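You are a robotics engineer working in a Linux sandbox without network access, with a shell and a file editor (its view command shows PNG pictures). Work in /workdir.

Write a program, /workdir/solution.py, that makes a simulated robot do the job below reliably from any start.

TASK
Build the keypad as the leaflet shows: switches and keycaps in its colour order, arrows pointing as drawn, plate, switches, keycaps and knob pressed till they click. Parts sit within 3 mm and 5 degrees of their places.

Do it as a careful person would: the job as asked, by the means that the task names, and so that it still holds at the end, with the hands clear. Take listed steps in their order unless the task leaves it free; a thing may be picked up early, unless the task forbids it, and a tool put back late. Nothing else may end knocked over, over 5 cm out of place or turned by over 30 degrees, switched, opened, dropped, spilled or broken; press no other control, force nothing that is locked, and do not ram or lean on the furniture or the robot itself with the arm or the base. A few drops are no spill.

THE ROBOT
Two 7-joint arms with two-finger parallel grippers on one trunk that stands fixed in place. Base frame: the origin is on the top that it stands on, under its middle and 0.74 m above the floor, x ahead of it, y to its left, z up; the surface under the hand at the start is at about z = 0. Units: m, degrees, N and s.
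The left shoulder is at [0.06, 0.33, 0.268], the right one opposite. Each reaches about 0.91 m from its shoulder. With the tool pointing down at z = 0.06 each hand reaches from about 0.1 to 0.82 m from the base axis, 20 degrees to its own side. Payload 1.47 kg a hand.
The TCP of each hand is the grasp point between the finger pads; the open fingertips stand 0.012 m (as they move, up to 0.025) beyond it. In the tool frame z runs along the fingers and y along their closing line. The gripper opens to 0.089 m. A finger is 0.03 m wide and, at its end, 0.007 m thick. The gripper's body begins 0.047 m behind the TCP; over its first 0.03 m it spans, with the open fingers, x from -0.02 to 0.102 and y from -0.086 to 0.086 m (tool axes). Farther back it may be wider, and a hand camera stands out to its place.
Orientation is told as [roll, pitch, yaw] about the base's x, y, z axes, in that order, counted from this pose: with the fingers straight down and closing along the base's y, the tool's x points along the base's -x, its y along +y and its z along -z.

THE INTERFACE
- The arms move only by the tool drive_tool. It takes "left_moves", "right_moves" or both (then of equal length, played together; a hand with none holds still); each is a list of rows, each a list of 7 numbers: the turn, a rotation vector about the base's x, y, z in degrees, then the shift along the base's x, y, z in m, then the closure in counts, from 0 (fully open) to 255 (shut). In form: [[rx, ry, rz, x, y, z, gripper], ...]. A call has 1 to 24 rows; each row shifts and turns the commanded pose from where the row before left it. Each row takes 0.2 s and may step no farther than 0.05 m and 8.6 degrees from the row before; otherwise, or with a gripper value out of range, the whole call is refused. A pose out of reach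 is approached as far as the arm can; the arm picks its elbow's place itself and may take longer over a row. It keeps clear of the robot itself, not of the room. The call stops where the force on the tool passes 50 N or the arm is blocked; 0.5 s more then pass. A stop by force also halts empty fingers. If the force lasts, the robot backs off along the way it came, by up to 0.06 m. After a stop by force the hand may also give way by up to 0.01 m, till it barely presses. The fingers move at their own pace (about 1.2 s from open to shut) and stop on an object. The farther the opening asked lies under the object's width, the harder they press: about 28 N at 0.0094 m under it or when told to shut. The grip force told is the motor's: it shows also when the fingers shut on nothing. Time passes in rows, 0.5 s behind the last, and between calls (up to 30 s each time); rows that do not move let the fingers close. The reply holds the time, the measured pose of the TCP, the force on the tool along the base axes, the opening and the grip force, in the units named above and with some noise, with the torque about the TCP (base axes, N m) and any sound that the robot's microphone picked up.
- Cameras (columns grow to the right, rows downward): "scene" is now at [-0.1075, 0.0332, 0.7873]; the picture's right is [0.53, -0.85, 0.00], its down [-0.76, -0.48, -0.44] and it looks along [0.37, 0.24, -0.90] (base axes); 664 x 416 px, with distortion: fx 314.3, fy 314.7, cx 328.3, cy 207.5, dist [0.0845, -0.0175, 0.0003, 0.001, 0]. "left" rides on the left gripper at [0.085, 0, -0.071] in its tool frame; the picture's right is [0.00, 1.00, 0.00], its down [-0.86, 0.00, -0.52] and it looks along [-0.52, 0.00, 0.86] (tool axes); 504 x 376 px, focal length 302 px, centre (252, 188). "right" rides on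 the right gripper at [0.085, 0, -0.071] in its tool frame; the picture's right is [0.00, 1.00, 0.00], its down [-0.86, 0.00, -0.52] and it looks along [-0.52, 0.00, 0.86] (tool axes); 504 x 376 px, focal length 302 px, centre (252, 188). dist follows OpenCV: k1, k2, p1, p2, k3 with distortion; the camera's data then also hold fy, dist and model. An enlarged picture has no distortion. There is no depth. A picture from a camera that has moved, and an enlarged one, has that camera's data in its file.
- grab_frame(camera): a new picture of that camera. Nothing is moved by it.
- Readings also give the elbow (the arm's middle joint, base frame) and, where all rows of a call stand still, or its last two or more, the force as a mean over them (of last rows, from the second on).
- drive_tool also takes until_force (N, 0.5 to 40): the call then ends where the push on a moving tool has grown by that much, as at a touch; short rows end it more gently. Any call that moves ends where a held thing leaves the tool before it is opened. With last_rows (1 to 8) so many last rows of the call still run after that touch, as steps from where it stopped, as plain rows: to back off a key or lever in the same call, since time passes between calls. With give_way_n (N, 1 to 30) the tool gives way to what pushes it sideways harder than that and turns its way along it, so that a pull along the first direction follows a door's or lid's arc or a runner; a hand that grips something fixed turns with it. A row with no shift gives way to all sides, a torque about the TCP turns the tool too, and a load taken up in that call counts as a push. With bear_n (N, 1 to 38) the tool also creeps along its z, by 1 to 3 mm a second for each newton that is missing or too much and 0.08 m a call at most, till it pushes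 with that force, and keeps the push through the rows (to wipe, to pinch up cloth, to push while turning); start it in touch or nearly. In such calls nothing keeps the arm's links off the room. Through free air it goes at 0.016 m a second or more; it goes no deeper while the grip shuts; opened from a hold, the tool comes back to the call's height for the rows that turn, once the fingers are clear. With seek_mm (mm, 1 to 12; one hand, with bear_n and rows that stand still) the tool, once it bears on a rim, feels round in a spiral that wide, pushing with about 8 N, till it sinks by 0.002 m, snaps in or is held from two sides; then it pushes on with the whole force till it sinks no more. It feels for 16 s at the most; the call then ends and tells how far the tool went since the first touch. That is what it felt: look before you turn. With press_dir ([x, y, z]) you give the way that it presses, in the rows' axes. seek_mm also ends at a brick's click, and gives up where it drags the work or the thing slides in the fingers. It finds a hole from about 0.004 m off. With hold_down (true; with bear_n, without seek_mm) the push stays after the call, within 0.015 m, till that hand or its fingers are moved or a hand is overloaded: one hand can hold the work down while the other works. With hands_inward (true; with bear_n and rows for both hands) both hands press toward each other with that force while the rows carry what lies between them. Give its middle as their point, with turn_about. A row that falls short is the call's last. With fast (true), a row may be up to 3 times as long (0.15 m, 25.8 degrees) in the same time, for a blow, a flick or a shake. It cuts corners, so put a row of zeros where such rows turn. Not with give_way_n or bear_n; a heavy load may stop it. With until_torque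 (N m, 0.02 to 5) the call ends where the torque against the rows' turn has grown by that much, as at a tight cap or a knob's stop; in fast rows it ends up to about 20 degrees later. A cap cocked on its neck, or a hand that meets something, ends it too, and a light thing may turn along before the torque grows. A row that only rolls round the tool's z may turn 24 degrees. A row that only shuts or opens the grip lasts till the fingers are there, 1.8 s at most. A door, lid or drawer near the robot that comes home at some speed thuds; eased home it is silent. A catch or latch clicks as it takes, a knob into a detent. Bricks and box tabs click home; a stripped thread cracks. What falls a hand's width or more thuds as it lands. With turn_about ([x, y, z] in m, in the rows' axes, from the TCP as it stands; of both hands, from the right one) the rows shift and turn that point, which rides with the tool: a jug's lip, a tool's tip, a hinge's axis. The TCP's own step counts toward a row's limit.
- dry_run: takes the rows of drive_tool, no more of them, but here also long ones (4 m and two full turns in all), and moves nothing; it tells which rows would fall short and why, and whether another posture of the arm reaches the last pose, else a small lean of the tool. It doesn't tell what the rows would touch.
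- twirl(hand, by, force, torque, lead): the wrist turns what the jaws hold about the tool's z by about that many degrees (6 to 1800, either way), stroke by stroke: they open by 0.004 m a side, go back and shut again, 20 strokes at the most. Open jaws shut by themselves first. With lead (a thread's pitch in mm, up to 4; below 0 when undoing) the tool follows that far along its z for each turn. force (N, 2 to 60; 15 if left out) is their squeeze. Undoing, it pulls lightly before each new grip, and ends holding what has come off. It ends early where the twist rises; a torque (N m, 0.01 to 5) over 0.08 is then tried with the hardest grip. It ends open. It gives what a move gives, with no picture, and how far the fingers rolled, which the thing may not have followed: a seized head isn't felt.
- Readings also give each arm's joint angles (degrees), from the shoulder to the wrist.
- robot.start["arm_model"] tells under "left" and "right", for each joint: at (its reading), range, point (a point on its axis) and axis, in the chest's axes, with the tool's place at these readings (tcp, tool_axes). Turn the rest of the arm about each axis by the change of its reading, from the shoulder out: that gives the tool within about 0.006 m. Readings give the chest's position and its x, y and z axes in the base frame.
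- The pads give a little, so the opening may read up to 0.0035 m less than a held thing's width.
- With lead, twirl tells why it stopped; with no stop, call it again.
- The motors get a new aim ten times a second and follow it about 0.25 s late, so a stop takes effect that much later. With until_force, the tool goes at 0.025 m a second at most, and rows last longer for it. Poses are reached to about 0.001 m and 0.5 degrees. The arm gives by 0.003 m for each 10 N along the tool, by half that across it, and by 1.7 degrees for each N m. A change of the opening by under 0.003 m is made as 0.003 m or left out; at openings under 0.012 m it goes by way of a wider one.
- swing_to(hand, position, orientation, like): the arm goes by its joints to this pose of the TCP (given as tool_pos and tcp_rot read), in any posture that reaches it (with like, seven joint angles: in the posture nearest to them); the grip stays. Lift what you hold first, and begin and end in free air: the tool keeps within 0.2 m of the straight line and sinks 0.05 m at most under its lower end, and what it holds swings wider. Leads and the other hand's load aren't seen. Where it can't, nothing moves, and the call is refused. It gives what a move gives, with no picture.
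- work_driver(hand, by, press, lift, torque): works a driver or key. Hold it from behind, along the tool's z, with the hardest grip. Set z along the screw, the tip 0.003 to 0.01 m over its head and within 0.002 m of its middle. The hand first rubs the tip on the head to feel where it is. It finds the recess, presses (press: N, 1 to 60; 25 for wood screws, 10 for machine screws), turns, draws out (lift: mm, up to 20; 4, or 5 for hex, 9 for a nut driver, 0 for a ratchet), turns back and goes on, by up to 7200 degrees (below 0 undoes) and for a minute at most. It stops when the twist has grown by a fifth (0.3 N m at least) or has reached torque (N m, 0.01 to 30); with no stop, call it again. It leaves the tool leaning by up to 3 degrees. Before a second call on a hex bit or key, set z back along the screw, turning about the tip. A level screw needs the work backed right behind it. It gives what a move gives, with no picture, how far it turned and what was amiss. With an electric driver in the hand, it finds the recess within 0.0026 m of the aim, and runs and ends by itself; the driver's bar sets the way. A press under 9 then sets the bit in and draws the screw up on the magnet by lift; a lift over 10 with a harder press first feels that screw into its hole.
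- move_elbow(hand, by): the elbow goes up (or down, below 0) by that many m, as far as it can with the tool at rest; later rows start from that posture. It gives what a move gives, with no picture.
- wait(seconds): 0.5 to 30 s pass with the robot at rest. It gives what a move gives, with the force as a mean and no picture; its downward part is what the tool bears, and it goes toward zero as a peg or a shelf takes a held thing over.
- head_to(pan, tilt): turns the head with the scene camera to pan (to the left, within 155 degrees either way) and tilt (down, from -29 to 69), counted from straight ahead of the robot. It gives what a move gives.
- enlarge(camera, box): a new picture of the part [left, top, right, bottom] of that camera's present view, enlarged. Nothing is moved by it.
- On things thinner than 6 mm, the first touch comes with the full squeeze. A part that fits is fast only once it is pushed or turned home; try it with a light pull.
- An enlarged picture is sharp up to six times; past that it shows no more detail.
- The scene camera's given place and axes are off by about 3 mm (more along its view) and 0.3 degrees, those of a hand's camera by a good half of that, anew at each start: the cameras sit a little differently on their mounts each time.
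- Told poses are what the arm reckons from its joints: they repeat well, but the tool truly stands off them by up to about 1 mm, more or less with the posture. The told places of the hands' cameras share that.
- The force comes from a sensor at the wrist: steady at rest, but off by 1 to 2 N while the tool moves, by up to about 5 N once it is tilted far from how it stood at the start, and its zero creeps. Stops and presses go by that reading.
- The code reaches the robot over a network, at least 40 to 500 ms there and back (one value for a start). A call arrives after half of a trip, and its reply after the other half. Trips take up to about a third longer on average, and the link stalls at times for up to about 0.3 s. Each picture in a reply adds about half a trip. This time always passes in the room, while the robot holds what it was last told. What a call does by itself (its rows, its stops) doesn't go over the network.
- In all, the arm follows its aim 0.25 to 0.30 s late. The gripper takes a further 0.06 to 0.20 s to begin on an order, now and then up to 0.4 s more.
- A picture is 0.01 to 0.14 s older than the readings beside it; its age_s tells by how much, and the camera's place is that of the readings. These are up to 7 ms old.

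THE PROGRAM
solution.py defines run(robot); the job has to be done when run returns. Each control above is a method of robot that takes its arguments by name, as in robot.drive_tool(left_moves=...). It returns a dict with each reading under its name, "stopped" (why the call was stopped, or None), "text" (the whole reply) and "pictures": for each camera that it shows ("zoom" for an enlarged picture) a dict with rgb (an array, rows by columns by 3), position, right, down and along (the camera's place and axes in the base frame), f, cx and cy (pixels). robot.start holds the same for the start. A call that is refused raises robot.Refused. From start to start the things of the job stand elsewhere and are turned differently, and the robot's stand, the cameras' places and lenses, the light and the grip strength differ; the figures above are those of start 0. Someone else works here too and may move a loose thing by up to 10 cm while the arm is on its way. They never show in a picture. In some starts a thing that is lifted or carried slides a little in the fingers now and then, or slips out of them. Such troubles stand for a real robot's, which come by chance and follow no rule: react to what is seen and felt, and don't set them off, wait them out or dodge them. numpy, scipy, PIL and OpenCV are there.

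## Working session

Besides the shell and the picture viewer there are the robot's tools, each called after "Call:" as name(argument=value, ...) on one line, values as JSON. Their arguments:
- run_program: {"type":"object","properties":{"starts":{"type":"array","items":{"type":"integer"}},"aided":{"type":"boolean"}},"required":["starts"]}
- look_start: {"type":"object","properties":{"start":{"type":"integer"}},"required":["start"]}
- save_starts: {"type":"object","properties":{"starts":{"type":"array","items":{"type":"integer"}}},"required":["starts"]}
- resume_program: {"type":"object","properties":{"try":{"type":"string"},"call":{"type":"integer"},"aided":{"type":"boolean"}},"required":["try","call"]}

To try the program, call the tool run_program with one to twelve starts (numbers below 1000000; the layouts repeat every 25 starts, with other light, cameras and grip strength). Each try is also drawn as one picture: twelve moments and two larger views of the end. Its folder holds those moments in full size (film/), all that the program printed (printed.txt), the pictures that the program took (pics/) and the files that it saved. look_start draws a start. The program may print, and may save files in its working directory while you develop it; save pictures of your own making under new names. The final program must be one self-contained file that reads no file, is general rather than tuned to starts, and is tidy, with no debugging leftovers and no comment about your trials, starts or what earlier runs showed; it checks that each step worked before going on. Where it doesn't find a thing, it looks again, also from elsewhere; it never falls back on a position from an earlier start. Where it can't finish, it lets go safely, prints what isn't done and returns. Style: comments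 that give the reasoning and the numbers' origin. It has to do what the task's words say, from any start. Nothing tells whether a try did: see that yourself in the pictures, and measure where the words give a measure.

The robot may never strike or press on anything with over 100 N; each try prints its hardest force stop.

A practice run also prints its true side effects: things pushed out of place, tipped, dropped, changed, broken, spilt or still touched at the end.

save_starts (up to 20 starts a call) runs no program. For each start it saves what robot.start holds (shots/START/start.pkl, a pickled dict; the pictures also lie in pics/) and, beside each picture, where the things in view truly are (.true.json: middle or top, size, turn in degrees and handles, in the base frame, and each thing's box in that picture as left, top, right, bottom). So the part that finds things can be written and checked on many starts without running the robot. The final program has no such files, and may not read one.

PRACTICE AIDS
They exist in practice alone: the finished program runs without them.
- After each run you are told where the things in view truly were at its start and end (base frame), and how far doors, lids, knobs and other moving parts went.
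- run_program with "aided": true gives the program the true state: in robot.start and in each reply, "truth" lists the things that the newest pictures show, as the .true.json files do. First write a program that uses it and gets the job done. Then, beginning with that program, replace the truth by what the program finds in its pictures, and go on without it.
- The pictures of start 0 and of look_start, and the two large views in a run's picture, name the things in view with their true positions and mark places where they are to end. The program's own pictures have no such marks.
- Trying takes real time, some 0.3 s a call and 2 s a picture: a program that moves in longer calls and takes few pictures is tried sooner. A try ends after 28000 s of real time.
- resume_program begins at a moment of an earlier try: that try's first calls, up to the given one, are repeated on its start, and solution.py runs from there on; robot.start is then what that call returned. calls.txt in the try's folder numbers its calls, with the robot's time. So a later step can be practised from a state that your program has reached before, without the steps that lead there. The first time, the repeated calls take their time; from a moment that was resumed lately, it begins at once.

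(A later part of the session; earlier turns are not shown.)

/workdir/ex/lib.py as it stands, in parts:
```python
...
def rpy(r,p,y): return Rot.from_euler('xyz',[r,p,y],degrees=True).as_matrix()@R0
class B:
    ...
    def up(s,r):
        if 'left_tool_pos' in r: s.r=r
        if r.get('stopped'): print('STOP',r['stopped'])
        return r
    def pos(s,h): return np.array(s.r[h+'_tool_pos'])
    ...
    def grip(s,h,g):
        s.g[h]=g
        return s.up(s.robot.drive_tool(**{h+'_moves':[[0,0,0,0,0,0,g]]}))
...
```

View /workdir/v/a.png

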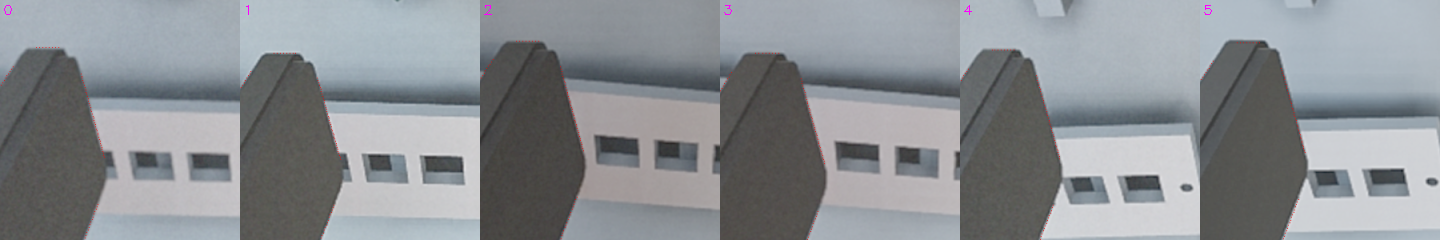

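```bash
cd /workdir
cat > ex/e5.py <<'E'
import re
def run(robot):
    b=B(robot); out=open('log.txt','w')
    def P(*a): print(*a,file=out,flush=True)
    def polar(h,r,az,z,u):
        base=np.array([0.06,0.33 if h=='left' else -0.33]); p=b.pos(h); d=p[:2]-base
        r0=np.hypot(*d); a0=math.degrees(math.atan2(d[1],d[0])); u0=(b.yaw(h)-a0)%360
        n=int(max(abs(az-a0)/5,abs(u-u0+az-a0)/8,abs(r-r0)/0.03,abs(z-p[2])/0.03))+1; rows=[]; last=p
        for k in range(1,n+1):
            t=k/n; rr=r0+(r-r0)*t; a=math.radians(a0+(az-a0)*t); q=np.r_[base+rr*np.array([math.cos(a),math.sin(a)]),p[2]+(z-p[2])*t]
            rows.append([0,0,(u-u0+az-a0)/n,*map(float,q-last),b.g[h]]); last=q
        while rows: b.up(robot.drive_tool(**{h+'_moves':rows[:24]})); rows=rows[24:]
        P(h,b.r[h+'_tool_pos'],b.r[h+'_tcp_rot'],b.r[h+'_joint angles'])
    def probe(h,tip,yaw,lean):
        R=rpy(0,0,yaw)@Rot.from_euler('y',lean,degrees=True).as_matrix(); p=np.array(tip)-R[:,2]*0.025
        w=Rot.from_matrix(R@b.R(h).T).as_rotvec(degrees=True); d=p+[0,0,0.05]-b.pos(h)
        t=robot.dry_run(**{h+'_moves':[[*map(float,w),*map(float,d),b.g[h]],[0,0,0,0,0,-0.05,b.g[h]]]})['text']
        m=re.search(r'row ([\d, ]+) \(row \d: (.*?); short by ([\d.]+) m and ([\d.]+)',t)
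        return 'ok' if not m else f"{m[1].replace(' ','')}:{m[2].split()[-2][:3]}{float(m[3])*1000:.0f}"
    b.grip('right',170); b.grip('left',170)
    polar('right',0.35,10,0.3,300)
    polar('left',0.3,-20,0.2,180)
    for yawoff in (0,45,90):
        polar('left',0.3,-20,0.15,180+yawoff)
        for lean in (0,-10,10,-20,20):
            P('own',yawoff,lean,[probe('left',[0.06+r*math.cos(-.35),0.33+r*math.sin(-.35),0.001],160+yawoff,lean) for r in (0.10,0.13,0.16,0.18,0.20)])
    polar('left',0.3,-20,0.3,180)
    for direction,park in ((-90,90),(-50,120),(-50,60)):
        polar('left',0.45,park,0.3,180)
        for off in (0,45,-45):
            yaw=direction+180+off
            if direction==-90 and off==0: yaw-=30
            polar('right',0.45,65,0.13,min(335,max(25,(yaw-65)%360)))
            for lean in (0,10,-10,20,-20):
                P('other',direction,park,yaw,lean,[probe('right',[0.06+r*math.cos(math.radians(direction)),0.33+r*math.sin(math.radians(direction)),0.001],yaw,lean) for r in (0.08,0.10,0.12,0.14)])
    polar('right',0.5,60,0.1,270)
    cmd=b.pos('right').copy()
    for s in (5,5,1.2,1.5,2,2.2,2.5,3,4,6,10,2.2,2.2,3,3):
        for sg in (-1,1):
            b.up(robot.drive_tool(right_moves=[[0,0,0,0,0,sg*s/1000,170]])); cmd[2]+=sg*s/1000; P(sg*s,np.round((b.pos('right')-cmd)*1000,1))
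E
cat ex/lib.py ex/e5.py > solution.py
```

```text
(no output)
```

Call:
run_program(starts=[0])

```text
start 0: the program ran to its end; ended at 114 s after 311 calls; force stops 0; side effects: none; picture: runs/010_start0/film.png
truly, at the start (base frame, m): keypad case middle [0.371, 0.168, 0.01], turned 180.0 degrees; keypad board middle [0.193, 0.045, 0.019], turned 38.0 degrees; switch plate middle [0.315, 0.027, 0.017], turned -92.0 degrees; red key switch middle [0.225, 0.275, 0.008], turned 83.0 degrees; blue key switch middle [0.149, 0.145, 0.008], turned 142.0 degrees; brown key switch middle [0.181, 0.222, 0.008], turned 28.0 degrees; yellow key switch middle [0.252, 0.2, 0.008], turned -101.0 degrees; green keycap middle [0.305, 0.419, 0.012], turned -76.0 degrees; orange keycap middle [0.29, 0.528, 0.006], turned 170.0 degrees; purple keycap middle [0.049, 0.205, 0.006], turned 142.0 degrees; teal keycap middle [0.253, 0.156, 0.006], turned -74.0 degrees; volume knob middle [0.36, 0.294, 0.008], turned -83.0 degrees; plate holder middle [0.315, 0.027, 0.007], turned -92.0 degrees; leaflet middle [0.555, 0.22, 0.133], turned -89.0 degrees; switch holder middle [0.244, 0.406, 0.003], turned -82.0 degrees; scrap tray middle [0.31, -0.14, 0.013], turned -90.0 degrees
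truly, at the end (base frame, m): keypad case middle [0.371, 0.168, 0.01], turned 180.0 degrees; keypad board middle [0.193, 0.045, 0.019], turned 38.0 degrees; switch plate middle [0.315, 0.027, 0.017], turned -92.0 degrees; red key switch middle [0.225, 0.275, 0.008], turned 83.0 degrees; blue key switch middle [0.149, 0.145, 0.008], turned 142.0 degrees; brown key switch middle [0.181, 0.222, 0.008], turned 28.0 degrees; yellow key switch middle [0.252, 0.2, 0.008], turned -101.0 degrees; green keycap middle [0.305, 0.419, 0.012], turned -76.0 degrees; orange keycap middle [0.29, 0.528, 0.006], turned 170.0 degrees; purple keycap middle [0.049, 0.205, 0.006], turned 142.0 degrees; teal keycap middle [0.253, 0.156, 0.006], turned -74.0 degrees; volume knob middle [0.36, 0.294, 0.008], turned -83.0 degrees; plate holder middle [0.315, 0.027, 0.007], turned -92.0 degrees; scrap tray middle [0.31, -0.14, 0.013], turned -90.0 degrees; leaflet middle [0.555, 0.22, 0.133], turned -89.0 degrees; new lens middle [0.2, -0.18, 0.012], turned -90.0 degrees
```

```bash
cd /workdir; cat $(ls -d runs/* | tail -1)/log.txt | tr -d "'" | awk '/^(-?[0-9])/{printf "%s | ",$0;next}{print}'
```

```text
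right [0.4036, -0.2693, 0.3003] [0.3, -0.2, -50.2] [24.1, -26.2, -11.4, 129.6, -5.2, 75.9, -114.8]
left [0.3422, 0.2278, 0.1995] [0.0, 0.1, 160.0] [17.1, -32.7, 2.5, 151.4, 1.6, 61.2, -1.5]
left [0.3412, 0.2273, 0.1505] [0.0, 0.0, 160.0] [17.1, -28.2, 2.9, 156.9, 1.8, 51.3, -1.4]
own 0 0 [1,2:the48, 1,2:the23, 2:the41, ok, ok]
own 0 -10 [1,2:rob5, ok, ok, ok, ok]
own 0 10 [1,2:the81, 1,2:the58, 1,2:the36, 1,2:the22, 1,2:the9]
own 0 -20 [ok, ok, ok, ok, ok]
own 0 20 [1,2:the107, 1,2:the83, 1,2:the62, 1,2:the49, 1,2:the55]
left [0.3421, 0.2272, 0.15] [0.1, 0.0, -154.7] [8.5, -28.5, 11.5, 156.7, 7.1, 51.5, 39.5]
own 45 0 [1,2:the48, 1,2:the23, 2:the41, ok, ok]
own 45 -10 [1,2:the16, 2:rob21, ok, ok, ok]
own 45 10 [1,2:the70, 1,2:the46, 1,2:the23, 1,2:the9, 2:the29]
own 45 -20 [1,2:rob9, ok, ok, ok, ok]
own 45 20 [1,2:the86, 1,2:the62, 1,2:the41, 1,2:the34, 1,2:the19]
left [0.3423, 0.2269, 0.1496] [0.1, -0.1, -110.4] [0.1, -29.6, 20.1, 156.7, 12.6, 51.9, 79.5]
own 90 0 [1,2:the48, 1,2:the23, 2:the41, ok, ok]
own 90 -10 [1,2:the47, 1,2:the20, 2:rob33, ok, ok]
own 90 10 [1,2:the41, 1,2:the13, 2:the21, ok, ok]
own 90 -20 [1,2:rob40, 1,2:rob7, ok, ok, ok]
own 90 20 [1,2:rob36, 2:rob32, ok, ok, ok]
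left [0.3422, 0.2275, 0.2997] [0.0, 0.1, 160.1] [18.7, -35.5, 1.0, 136.7, 0.6, 78.6, -0.6]
left [0.0598, 0.7797, 0.3] [0.0, 0.1, -89.9] [-31.6, -10.3, -54.0, 111.3, -8.7, 74.9, 7.2]
right [0.2497, 0.0773, 0.1302] [0.0, 0.0, 40.1] [54.2, 3.9, 10.9, 129.8, -1.1, 46.4, -154.3]
other -90 90 60 0 [1,2:oth117, 1,2:oth101, 1,2:oth83, 1,2:oth61]
other -90 90 60 10 [1,2:oth125, 1,2:oth112, 1,2:oth97, 1,2:oth82]
other -90 90 60 -10 [1,2:oth101, 1,2:oth78, ok, ok]
other -90 90 60 20 [1,2:oth127, 1,2:oth114, 1,2:oth102, 1,2:oth91]
other -90 90 60 -20 [1,2:rob12, ok, ok, ok]
right [0.2502, 0.0771, 0.13] [-0.2, -0.1, 135.0] [58.4, 3.7, 6.6, 130.0, -0.5, 46.0, 110.3]
other -90 90 135 0 [1,2:oth119, 1,2:oth102, 1,2:oth83, 1,2:oth61]
other -90 90 135 10 [1,2:oth142, 1,2:oth127, 1,2:oth112, 1,2:oth96]
other -90 90 135 -10 [1,2:oth92, 1,2:oth69, 1,2:oth42, ok]
other -90 90 135 20 [1,2:oth160, 1,2:oth147, 1,2:oth134, 1,2:oth119]
other -90 90 135 -20 [1,2:oth58, 1:oth29, ok, ok]
right [0.2501, 0.0772, 0.1302] [0.0, -0.1, 40.0] [44.7, 4.0, 20.4, 129.9, -2.0, 46.3, -153.6]
other -90 90 45 0 [1,2:oth118, 1,2:oth101, 1,2:oth83, 1,2:oth60]
other -90 90 45 10 [1,2:oth122, 1,2:oth108, 1,2:oth92, 1,2:oth77]
other -90 90 45 -10 [1,2:oth107, 1,2:oth83, ok, ok]
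other -90 90 45 20 [1,2:oth122, 1,2:oth106, 1,2:oth92, 1,2:oth81]
other -90 90 45 -20 [1,2:rob19, ok, ok, ok]
left [-0.1646, 0.7194, 0.2995] [-0.1, 0.0, -60.1] [-47.9, -15.4, -64.6, 111.2, -14.4, 76.0, 11.7]
right [0.2507, 0.0767, 0.1296] [-0.1, -0.2, 129.7] [51.4, 3.8, 13.5, 130.0, -1.1, 46.1, 115.9]
other -50 120 130 0 [1,2:oth103, 1,2:oth84, 1,2:oth64, 1,2:oth43]
other -50 120 130 10 [1,2:oth127, 1,2:oth108, 1,2:oth90, 1,2:oth73]
other -50 120 130 -10 [1,2:oth73, 1,2:oth51, 1,2:oth26, ok]
other -50 120 130 20 [1,2:oth146, 1,2:oth128, 1,2:oth111, 1,2:oth94]
other -50 120 130 -20 [1,2:oth38, 1:oth8, ok, ok]
right [0.2502, 0.0783, 0.1305] [-0.1, -0.2, 174.9] [49.3, 4.1, 15.8, 129.6, -1.3, 46.4, 71.0]
other -50 120 175 0 [1,2:oth104, 1,2:oth83, 1,2:oth64, 1,2:oth43]
other -50 120 175 10 [1,2:oth119, 1,2:oth100, 1,2:oth81, 1,2:oth61]
other -50 120 175 -10 [1,2:oth84, 1,2:oth60, 1,2:oth38, 1,2:oth14]
other -50 120 175 20 [1,2:oth132, 1,2:oth111, 1,2:oth94, 1,2:oth76]
other -50 120 175 -20 [1,2:oth59, 1,2:oth30, ok, ok]
right [0.25, 0.0782, 0.1305] [0.0, -0.1, 89.9] [51.5, 4.0, 13.6, 129.7, -1.2, 46.3, 156.0]
other -50 120 85 0 [1,2:oth104, 1,2:oth83, 1,2:oth63, 1,2:oth43]
other -50 120 85 10 [1,2:oth123, 1,2:oth103, 1,2:oth84, 1,2:oth66]
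other -50 120 85 -10 [1,2:oth78, 1,2:oth53, 1,2:oth30, 1:oth4]
other -50 120 85 20 [1,2:oth135, 1,2:oth116, 1,2:oth98, 1,2:oth81]
other -50 120 85 -20 [1,2:oth36, ok, ok, ok]
left [0.2852, 0.7194, 0.2998] [0.1, 0.0, -120.0] [-20.0, -7.3, -37.7, 111.3, -4.5, 74.5, 3.8]
right [0.2506, 0.0773, 0.1305] [0.0, -0.1, 130.1] [49.5, 3.9, 15.5, 129.7, -1.3, 46.4, 115.7]
other -50 60 130 0 [1,2:oth90, 1,2:oth68, 1,2:oth47, 1,2:oth26]
other -50 60 130 10 [1,2:oth116, 1,2:oth97, 1,2:oth78, 1,2:oth61]
other -50 60 130 -10 [1,2:oth61, 1,2:oth37, 1:oth11, ok]
other -50 60 130 20 [1,2:oth136, 1,2:oth119, 1,2:oth101, 1,2:oth85]
other -50 60 130 -20 [1,2:oth21, ok, ok, ok]
right [0.2501, 0.0783, 0.1295] [0.0, -0.1, 175.1] [47.5, 4.2, 17.7, 129.6, -1.7, 46.4, 71.2]
other -50 60 175 0 [1,2:oth89, 1,2:oth68, 1,2:oth47, 1,2:oth26]
other -50 60 175 10 [1,2:oth112, 1,2:oth94, 1,2:oth75, 1,2:oth57]
other -50 60 175 -10 [1,2:oth61, 1,2:oth34, 1:oth5, ok]
other -50 60 175 20 [1,2:oth127, 1,2:oth110, 1,2:oth93, 1,2:oth75]
other -50 60 175 -20 [1,2:rob24, 1,2:rob4, ok, ok]
right [0.2504, 0.0781, 0.1292] [0.0, -0.2, 89.9] [50.1, 4.1, 15.0, 129.8, -1.4, 46.1, 156.2]
other -50 60 85 0 [1,2:oth89, 1,2:oth69, 1,2:oth48, 1,2:oth27]
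other -50 60 85 10 [1,2:oth101, 1,2:oth80, 1,2:oth61, 1,2:oth41]
other -50 60 85 -10 [1,2:oth75, 1,2:oth52, 1,2:oth30, 1:oth6]
other -50 60 85 20 [1,2:oth110, 1,2:oth90, 1,2:oth72, 1,2:oth54]
other -50 60 85 -20 [1,2:oth53, 1,2:oth27, ok, ok]
right [0.3094, 0.1035, 0.1011] [0.0, -0.1, -29.7] [30.0, 17.9, 31.5, 119.7, -13.1, 45.7, -80.8]
-5 [-0.5 -0.3  0.5] | 5 [-0.1 -0.3  0.4] | -5 [-0.1  0.   0.6] | 5 [-0.1 -0.2 -0.2] | -1.2 [-0.1 -0.2  0.9] | 1.2 [-0.1 -0.4  0.8] | -1.5 [0.1 0.  0.1] | 1.5 [ 0.  -0.2  0.8] | -2 [0.  0.1 0.5] | 2 [ 0.1 -0.2  0.6] | -2.2 [ 0.2 -0.1  0.6] | 2.2 [-0.1 -0.3  0.6] | -2.5 [ 0.  -0.2  0.9] | 2.5 [-0.1 -0.3  0.6] | -3 [ 0.  -0.1  0.3] | 3 [ 0.2 -0.2  0.7] | -4 [ 0.2 -0.1 -0.4] | 4 [ 0.1 -0.3  0.4] | -6 [ 0.  -0.3  0.5] | 6 [ 0.  -0.7  0.5] | -10 [-0.3 -0.7  0.5] | 10 [-0.5 -0.7 -0.3] | -2.2 [-0.7 -0.3  0.2] | 2.2 [-0.5 -0.4 -0.2] | -2.2 [-0.3 -0.3  0.2] | 2.2 [-0.6 -0.5 -0.1] | -3 [-0.4 -0.2  0.7] | 3 [0.2 0.2 0.9] | -3 [-0.5 -0.5  0.9] | 3 [0.2 0.  0.4] | 
```

```bash
cd /workdir
python3 - <<'E'
s=open('ex/e5.py').read()
i=s.index("    polar('left',0.3,-20,0.2,180)")
s=s[:i]+'''    polar('left',0.36,20,0.35,200)
    for park in (30,60,90,120,150):
        a=math.radians(park)
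        try: b.up(robot.swing_to(hand='left',position=[0.06+0.52*math.cos(a),0.33+0.52*math.sin(a),0.38],orientation=[0,0,(park+360)%360-180],like=[-park,5,0,90,0,85,0]))
        except robot.Refused as e: P('refused',e)
        P('PARK',park,b.r['left_joint angles'],b.r['t'])
        polar('right',0.45,65,0.13,90)
        P('  vertical',[probe('right',[0.06+0.1*math.cos(math.radians(d)),0.33+0.1*math.sin(math.radians(d)),0.001],150,0) for d in (-100,-80,-60,-40,-20,0)])
        for lean in (-20,-30):
            P('  lean',lean,[probe('right',[0.06+0.075*math.cos(math.radians(d)),0.33+0.075*math.sin(math.radians(d)),0.001],max(d+180,125),lean) for d in (-100,-80,-60,-40,-20,0)])
        polar('right',0.45,65,0.13,225)
        for lean in (20,30,40):
            P('  lean',lean,[probe('right',[0.06+0.075*math.cos(math.radians(d)),0.33+0.075*math.sin(math.radians(d)),0.001],d,lean) for d in (-100,-80,-60,-40,-20,0)])
    polar('right',0.45,65,0.13,180)
    for yaw in (180,240,300):
        P('column',yaw,[probe('right',[r*math.cos(math.radians(d)),r*math.sin(math.radians(d)),0.001],yaw,0) for d,r in ((0,.06),(0,.09),(-40,.06),(-40,.09),(60,.06),(60,.1),(70,.14),(80,.14))])
'''
open('ex/e6.py','w').write(s)
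E
cat ex/lib.py ex/e6.py > solution.py
```

```text
(no output)
```

Call:
run_program(starts=[0])

```text
start 0: the program ran to its end; ended at 72 s after 224 calls; force stops 0; side effects: none; picture: runs/011_start0/film.png
truly, at the start (base frame, m): keypad case middle [0.371, 0.168, 0.01], turned 180.0 degrees; keypad board middle [0.193, 0.045, 0.019], turned 38.0 degrees; switch plate middle [0.315, 0.027, 0.017], turned -92.0 degrees; red key switch middle [0.225, 0.275, 0.008], turned 83.0 degrees; blue key switch middle [0.149, 0.145, 0.008], turned 142.0 degrees; brown key switch middle [0.181, 0.222, 0.008], turned 28.0 degrees; yellow key switch middle [0.252, 0.2, 0.008], turned -101.0 degrees; green keycap middle [0.305, 0.419, 0.012], turned -76.0 degrees; orange keycap middle [0.29, 0.528, 0.006], turned 170.0 degrees; purple keycap middle [0.049, 0.205, 0.006], turned 142.0 degrees; teal keycap middle [0.253, 0.156, 0.006], turned -74.0 degrees; volume knob middle [0.36, 0.294, 0.008], turned -83.0 degrees; plate holder middle [0.315, 0.027, 0.007], turned -92.0 degrees; leaflet middle [0.555, 0.22, 0.133], turned -89.0 degrees; switch holder middle [0.244, 0.406, 0.003], turned -82.0 degrees; scrap tray middle [0.31, -0.14, 0.013], turned -90.0 degrees
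truly, at the end (base frame, m): keypad case middle [0.371, 0.168, 0.01], turned 180.0 degrees; keypad board middle [0.193, 0.045, 0.019], turned 38.0 degrees; switch plate middle [0.315, 0.027, 0.017], turned -92.0 degrees; red key switch middle [0.225, 0.275, 0.008], turned 83.0 degrees; blue key switch middle [0.149, 0.145, 0.008], turned 142.0 degrees; brown key switch middle [0.181, 0.222, 0.008], turned 28.0 degrees; yellow key switch middle [0.252, 0.2, 0.008], turned -101.0 degrees; green keycap middle [0.305, 0.419, 0.012], turned -76.0 degrees; orange keycap middle [0.29, 0.528, 0.006], turned 170.0 degrees; purple keycap middle [0.049, 0.205, 0.006], turned 142.0 degrees; teal keycap middle [0.253, 0.156, 0.006], turned -74.0 degrees; volume knob middle [0.36, 0.294, 0.008], turned -83.0 degrees; plate holder middle [0.315, 0.027, 0.007], turned -92.0 degrees; scrap tray middle [0.31, -0.14, 0.013], turned -90.0 degrees; new lens middle [0.2, -0.18, 0.012], turned -90.0 degrees; leaflet middle [0.555, 0.22, 0.133], turned -89.0 degrees
```

```bash
cd /workdir; cat $(ls -d runs/* | tail -1)/log.txt | tr -d "'" | grep -v ^right | sed 's/1,2://g'
```

```text
left [0.3985, 0.4535, 0.35] [-0.1, 0.1, -139.8] [-11.8, -22.9, -6.5, 119.3, -2.6, 83.5, 22.7]
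PARK 30 [-29.0, 10.0, -1.1, 79.7, 0.2, 90.3, 0.0] 11.4
  vertical [oth110, oth91, oth83, oth85, oth95, oth113]
  lean -20 [oth75, oth56, oth45, oth33, rob31, rob47]
  lean -30 [rob26, rob20, rob18, rob21, rob29, rob47]
  lean 20 [oth80, oth69, oth61, oth63, oth76, oth97]
  lean 30 [oth59, oth43, oth34, oth36, oth48, oth72]
  lean 40 [oth119, oth92, oth74, rob18, rob26, rob42]
PARK 60 [-59.7, 9.9, -0.4, 79.8, 0.0, 90.3, 0.0] 23.7
  vertical [oth80, oth73, oth66, oth75, oth92, oth117]
  lean -20 [rob28, rob22, oth21, oth41, oth62, oth94]
  lean -30 [rob26, rob20, rob18, rob21, rob29, rob47]
  lean 20 [oth86, oth74, oth67, oth66, oth75, oth96]
  lean 30 [oth68, oth51, oth41, oth39, oth45, oth65]
  lean 40 [oth34, oth16, rob13, rob18, oth81, oth118]
PARK 90 [-90.7, 9.6, 0.9, 80.3, -0.1, 90.0, 0.3] 36.0
  vertical [rob30, rob18, oth25, oth35, oth57, oth87]
  lean -20 [oth27, oth22, rob18, rob21, oth31, oth64]
  lean -30 [rob25, rob20, rob16, rob21, rob29, rob46]
  lean 20 [oth94, oth80, oth74, oth73, oth83, oth104]
  lean 30 [oth73, oth56, oth47, oth46, oth55, oth75]
  lean 40 [oth39, oth22, oth15, oth18, rob26, rob43]
PARK 120 [-117.6, 9.9, -2.8, 79.8, 0.4, 90.5, -0.4] 47.4
  vertical [oth30, oth15, oth27, rob30, oth34, oth50]
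  lean -20 [oth28, oth22, rob18, rob21, rob31, rob48]
  lean -30 [rob26, rob20, rob18, rob21, rob30, rob46]
  lean 20 [oth94, oth81, oth74, oth75, oth85, oth107]
  lean 30 [oth74, oth57, oth49, oth48, oth57, oth81]
  lean 40 [oth35, oth20, oth16, oth17, rob26, rob42]
PARK 150 [-145.6, 9.8, -5.2, 80.0, 1.0, 90.5, -0.7] 58.9
  vertical [oth37, oth21, oth24, rob30, rob35, rob51]
  lean -20 [rob28, rob22, rob18, rob21, rob31, rob48]
  lean -30 [rob25, rob20, rob16, rob21, rob29, rob46]
  lean 20 [oth93, oth80, oth72, oth74, oth86, oth109]
  lean 30 [oth69, oth53, oth46, oth48, oth61, oth84]
  lean 40 [oth15, oth12, oth13, oth18, oth26, oth43]
column 180 [2:rob49, ok, 2:rob49, ok, rob6, ok, ok, ok]
column 240 [rob4, ok, rob30, 2:rob35, rob11, ok, ok, ok]
column 300 [rob4, ok, 2:rob49, 2:rob13, rob19, ok, ok, ok]
```

```bash
cd /workdir && ls && cat src/a_head.py src/b_geom.py src/d_fit.py
```

```text
bd.pkl
cal1.py
cal2.py
cal3.py
cal4.py
cal5.py
cal6.py
dev.py
ex
fing.pkl
mont.py
pics
runs
sheet.py
shots
solution.py
src
start0
v
import math

import cv2
import numpy as np
from scipy import ndimage
from scipy.spatial.transform import Rotation

MM = 0.001


# ---------------------------------------------------------------------------
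# Rigid poses (4 x 4 matrices) and pictures
# ---------------------------------------------------------------------------

def pose(position=(0, 0, 0), rotation=None):
    T = np.eye(4)
    T[:3, 3] = position
    if rotation is not None:
        T[:3, :3] = rotation
    return T


def turn(vector):
    """Rotation matrix of a rotation vector in degrees."""
    return cv2.Rodrigues(np.radians(np.asarray(vector, float)))[0]


def flat(x, y, z, yaw):
    return pose((x, y, z), turn((0, 0, yaw)))


def inverse(T):
    return pose(-T[:3, :3].T @ T[:3, 3], T[:3, :3].T)


def apply(T, points):
    return np.asarray(points, float) @ T[:3, :3].T + T[:3, 3]


def yaw_of(T):
    return math.degrees(math.atan2(T[1, 0] - T[0, 1], T[0, 0] + T[1, 1]))


def tilt_of(T):
    """Angle between the z axis of T and the vertical, up or down."""
    return math.degrees(math.acos(min(1.0, abs(T[2, 2]))))


def rotation_between(A, B):
    """Rotation vector (degrees, outer frame) that takes the axes of A to those of B."""
    return Rotation.from_matrix(B[:3, :3] @ A[:3, :3].T).as_rotvec(degrees=True)


def wrap(angle, period=360.0):
    return (angle + period / 2) % period - period / 2


def camera_pose(picture):
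    axes = np.array([picture["right"], picture["down"], picture["along"]], float).T
    u, _, vt = np.linalg.svd(axes)
    return pose(picture["position"], u @ vt)


class View:
    """A picture without distortion and the pose of its camera."""

    def __init__(self, picture, camera=None):
        self.rgb = np.ascontiguousarray(picture["rgb"])
        self.T = camera_pose(picture) if camera is None else camera
        self.eye = self.T[:3, 3]
        self.f = float(picture["f"])
        # The principal point is told from the picture's corner, array indices count from a pixel's middle.
        self.centre = np.array([picture["cx"], picture["cy"]], float) - 0.5
        self.size = np.array(self.rgb.shape[1::-1])
        self.blockers = []
        self._smooth = {}

    def project(self, points):
        d = (np.asarray(points, float) - self.eye) @ self.T[:3, :3]
        return d[..., :2] / np.maximum(d[..., 2:], 1e-4) * self.f + self.centre

    def rays(self, pixels):
        xy = (np.asarray(pixels, float) - self.centre) / self.f
        return np.concatenate([xy, np.ones_like(xy[..., :1])], -1) @ self.T[:3, :3].T

    def on_plane(self, pixels, z):
        d = self.rays(pixels)
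        return self.eye + d * (z - self.eye[2]) / np.minimum(d[..., 2:], -1e-4)

    def scale(self, point):
        """Pixels per metre at a point."""
        return self.f / max(1e-3, (np.asarray(point) - self.eye) @ self.T[:3, 2])

    def inside(self, pixels, margin=0):
        return np.all((pixels >= margin) & (pixels <= self.size - 1 - margin), -1)

    def smooth(self, sigma):
        if sigma not in self._smooth:
            self._smooth[sigma] = cv2.GaussianBlur(self.rgb.astype(np.float32), (0, 0), sigma)
        return self._smooth[sigma]


# ---------------------------------------------------------------------------
# Shapes: convex solids that hide things, and edges that are looked for
# ---------------------------------------------------------------------------

def rect(width, depth, z, x=0.0, y=0.0):
    """Corners (anticlockwise, m) of a level rectangle given in mm."""
    return np.array([[x + i * width / 2, y + j * depth / 2, z] for i, j in ((1, -1), (1, 1), (-1, 1), (-1, -1))]) * MM


def ring(diameter, z, x=0.0, y=0.0, sides=24):
    a = np.arange(sides) * 2 * np.pi / sides
    return np.stack([x + diameter / 2 * np.cos(a), y + diameter / 2 * np.sin(a), np.full(sides, z)], 1) * MM


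class Solid:
    """The convex body between two like polygons."""

    def __init__(self, low, high):
        self.low, self.high = low, high
        self.corners = np.vstack([low, high])
        sides = np.cross(np.roll(low, -1, 0) - low, high - low)
        top = np.cross(high[1] - high[0], high[2] - high[1])
        normals = np.vstack([sides, top, -top])
        self.normals = normals / np.linalg.norm(normals, axis=1, keepdims=True)
        self.offsets = np.sum(self.normals * np.vstack([low, high[0], low[0]]), 1)

    def moved(self, T):
        return Solid(apply(T, self.low), apply(T, self.high))

    def hides(self, eye, points, margin=0.0):
        """Which points lie behind the solid, grown by margin, as seen from eye."""
        room = self.offsets + margin - self.normals @ eye
        speed = (points - eye) @ self.normals.T
        t = room / np.where(np.abs(speed) < 1e-12, 1e-12, speed)
        enter = np.where(speed < 0, t, -np.inf).max(1)
        leave = np.where(speed >= 0, t, np.inf).min(1)
        return (enter < leave) & (enter < 1) & (leave > 0)


class Shape:
    """A part as solids and edges. An edge with a side is expected brighter (+1) or darker (-1) on its left."""

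    def __init__(self):
        self.solids, self.rounds, self.edges = [], [], []

    def line(self, a, b, weight=1.0, side=0):
        self.edges.append(np.r_[a, b, weight, side])
        return self

    def loop(self, corners, weight=1.0, side=0):
        for a, b in zip(corners, np.roll(corners, -1, 0)):
            self.line(a, b, weight, side)
        return self

    def body(self, low, high, foot=1.0, top=1.0, upright=1.0):
        """Add a solid; the three weights tell how far its lower, upper and upright edges are trusted."""
        solid = Solid(low, high)
        self.solids.append(solid)
        if foot:
            self.loop(low, foot)
        if top:
            self.loop(high, top)
        if upright and len(low) > 8:
            self.rounds.append((solid, upright))
        elif upright:
            for a, b in zip(low, high):
                self.line(a, b, upright)
        return self

    def add(self, other, T, weight=1.0):
        """Mount another shape at pose T; with weight 0 it only hides things."""
        self.solids += [s.moved(T) for s in other.solids]
        if weight:
            self.rounds += [(s.moved(T), w * weight) for s, w in other.rounds]
            self.edges += [np.r_[apply(T, e[:3]), apply(T, e[3:6]), e[6] * weight, e[7]] for e in other.edges]
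        return self

    def corners(self):
        return np.vstack([s.corners for s in self.solids])

    def samples(self, eye, spacing):
        """Points on the edges that can be seen from eye, with their directions, weights and sides."""
        edges = list(self.edges)
        for solid, weight in self.rounds:
            front = solid.normals[:-2] @ eye > solid.offsets[:-2]
            edges += [np.r_[solid.low[i], solid.high[i], weight, 0] for i in np.flatnonzero(front != np.roll(front, 1))]
        edges = np.array(edges)
        along = edges[:, 3:6] - edges[:, :3]
        length = np.linalg.norm(along, axis=1)
        count = np.maximum(1, np.round(length / spacing)).astype(int)
        index = np.repeat(np.arange(len(edges)), count)
        share = (np.arange(len(index)) - np.repeat(np.cumsum(count) - count, count) + 0.5) / count[index]
        points = edges[index, :3] + along[index] * share[:, None]
        seen = np.ones(len(points), bool)
        for solid in self.solids:
            seen &= ~solid.hides(eye, points, -0.02 * MM)
        index = index[seen]
        weight = edges[index, 6] * np.minimum(1, length[index] / count[index] / spacing)
        return points[seen], along[index] / length[index, None], weight, edges[index, 7]


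# ---------------------------------------------------------------------------
# Fitting a shape to the edges in a picture
# ---------------------------------------------------------------------------

def find_edges(view, shape, T, reach, spacing):
    """For points on the shape's visible edges: the nearest clear colour step across them, within reach pixels."""
    scale = view.scale(T[:3, 3])
    points, along, weight, side = shape.samples(apply(inverse(T), view.eye), spacing / scale)
    points, along = apply(T, points), along @ T[:3, :3].T
    pixels = view.project(points)
    keep = view.inside(pixels, 3)
    for solid, margin in view.blockers:
        keep &= ~solid.hides(view.eye, points, margin)
    points, along, weight, side, pixels = points[keep], along[keep], weight[keep], side[keep], pixels[keep]
    if len(points) < 8:
        return None
    tangent = view.project(points + along * 1e-4) - pixels
    tangent /= np.linalg.norm(tangent, axis=1, keepdims=True) + 1e-12
    normal = np.stack([tangent[:, 1], -tangent[:, 0]], 1)
    # Profiles across the edge, averaged along it against the grain.
    across = np.arange(-reach - 2, reach + 3, dtype=np.float32)
    image = view.smooth(1.0 if reach <= 6 else 1.6)
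    profile = 0
    for shift in (-0.3 * spacing, 0, 0.3 * spacing):
        grid = ((pixels + shift * tangent)[:, None] + across[None, :, None] * normal[:, None]).astype(np.float32)
        profile = profile + cv2.remap(image, grid, None, cv2.INTER_LINEAR, borderMode=cv2.BORDER_REPLICATE) / 3
    slope = (profile[:, 2:] - profile[:, :-2]) / 2
    # Relative to the square root of the brightness, so that edges within dark parts count as well.
    strength = np.linalg.norm(slope, axis=2)
    strength[side[:, None] * slope.sum(2) < 0] = 0
    contrast = strength / np.sqrt(profile[:, 1:-1].mean(2) + 10)
    middle = strength[:, 1:-1]
    peak = (middle >= strength[:, :-2]) & (middle > strength[:, 2:])
    merit = peak * np.tanh(contrast[:, 1:-1] / 0.45) * np.exp(-0.5 * (across[2:-2] / (0.8 * reach)) ** 2)
    best = merit.argmax(1)
    row = np.arange(len(best))
    a, b, c = (strength[row, best + k] for k in range(3))
    offset = best - reach + 0.5 * (a - c) / np.minimum(a - 2 * b + c, -1e-6) * peak[row, best]
    trust = peak[row, best] * np.clip(contrast[row, best + 1] / 0.25 - 0.3, 0, 1)
    return points, pixels, normal, offset, weight, trust


def fit(view, shape, T, firm=None, reaches=(12, 8, 5, 3, 3), prior=None):
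    """Move pose T till the shape's edges lie on the picture's.

    firm holds six tolerances (m along x, y, z, degrees about them) that tie the result to the prior
    (T itself if left out). Returns the pose and the share of the edges that were found in their places.
    """
    prior = T if prior is None else prior
    firm = np.array((1, 1, 1, 90, 90, 90) if firm is None else firm, float)
    firm[3:] = np.radians(firm[3:])
    for reach in reaches:
        found = find_edges(view, shape, T, reach, 7)
        if found is None:
            return T, 0.0
        points, pixels, normal, offset, weight, trust = found
        d = (points - view.eye) @ view.T[:3, :3]
        gradient = np.c_[normal, -np.sum(normal * d[:, :2], 1) / d[:, 2]] * (view.f / d[:, 2:]) @ view.T[:3, :3].T
        J = np.c_[gradient, np.cross(points - T[:3, 3], gradient)]
        drift = np.r_[prior[:3, 3] - T[:3, 3], np.radians(rotation_between(T, prior))]
        step = np.zeros(6)
        for width in (reach, 0.6 * reach, 0.4 * reach, 0.3 * reach):
            # Neighbouring points share their errors, so each counts as if it were 1.5 pixels uncertain.
            w = weight * trust / (1 + ((offset - J @ step) / width) ** 2) ** 2 / 1.5 ** 2
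            step = np.linalg.solve(J.T @ (J * w[:, None]) + np.diag(firm ** -2), J.T @ (w * offset) + drift / firm ** 2)
        T = pose(T[:3, 3] + step[:3], turn(np.degrees(step[3:])) @ T[:3, :3])
    hit = trust * np.exp(-0.5 * ((offset - J @ step) / 1.2) ** 2)
    return T, float(np.sum(weight * hit) / np.sum(weight))
```

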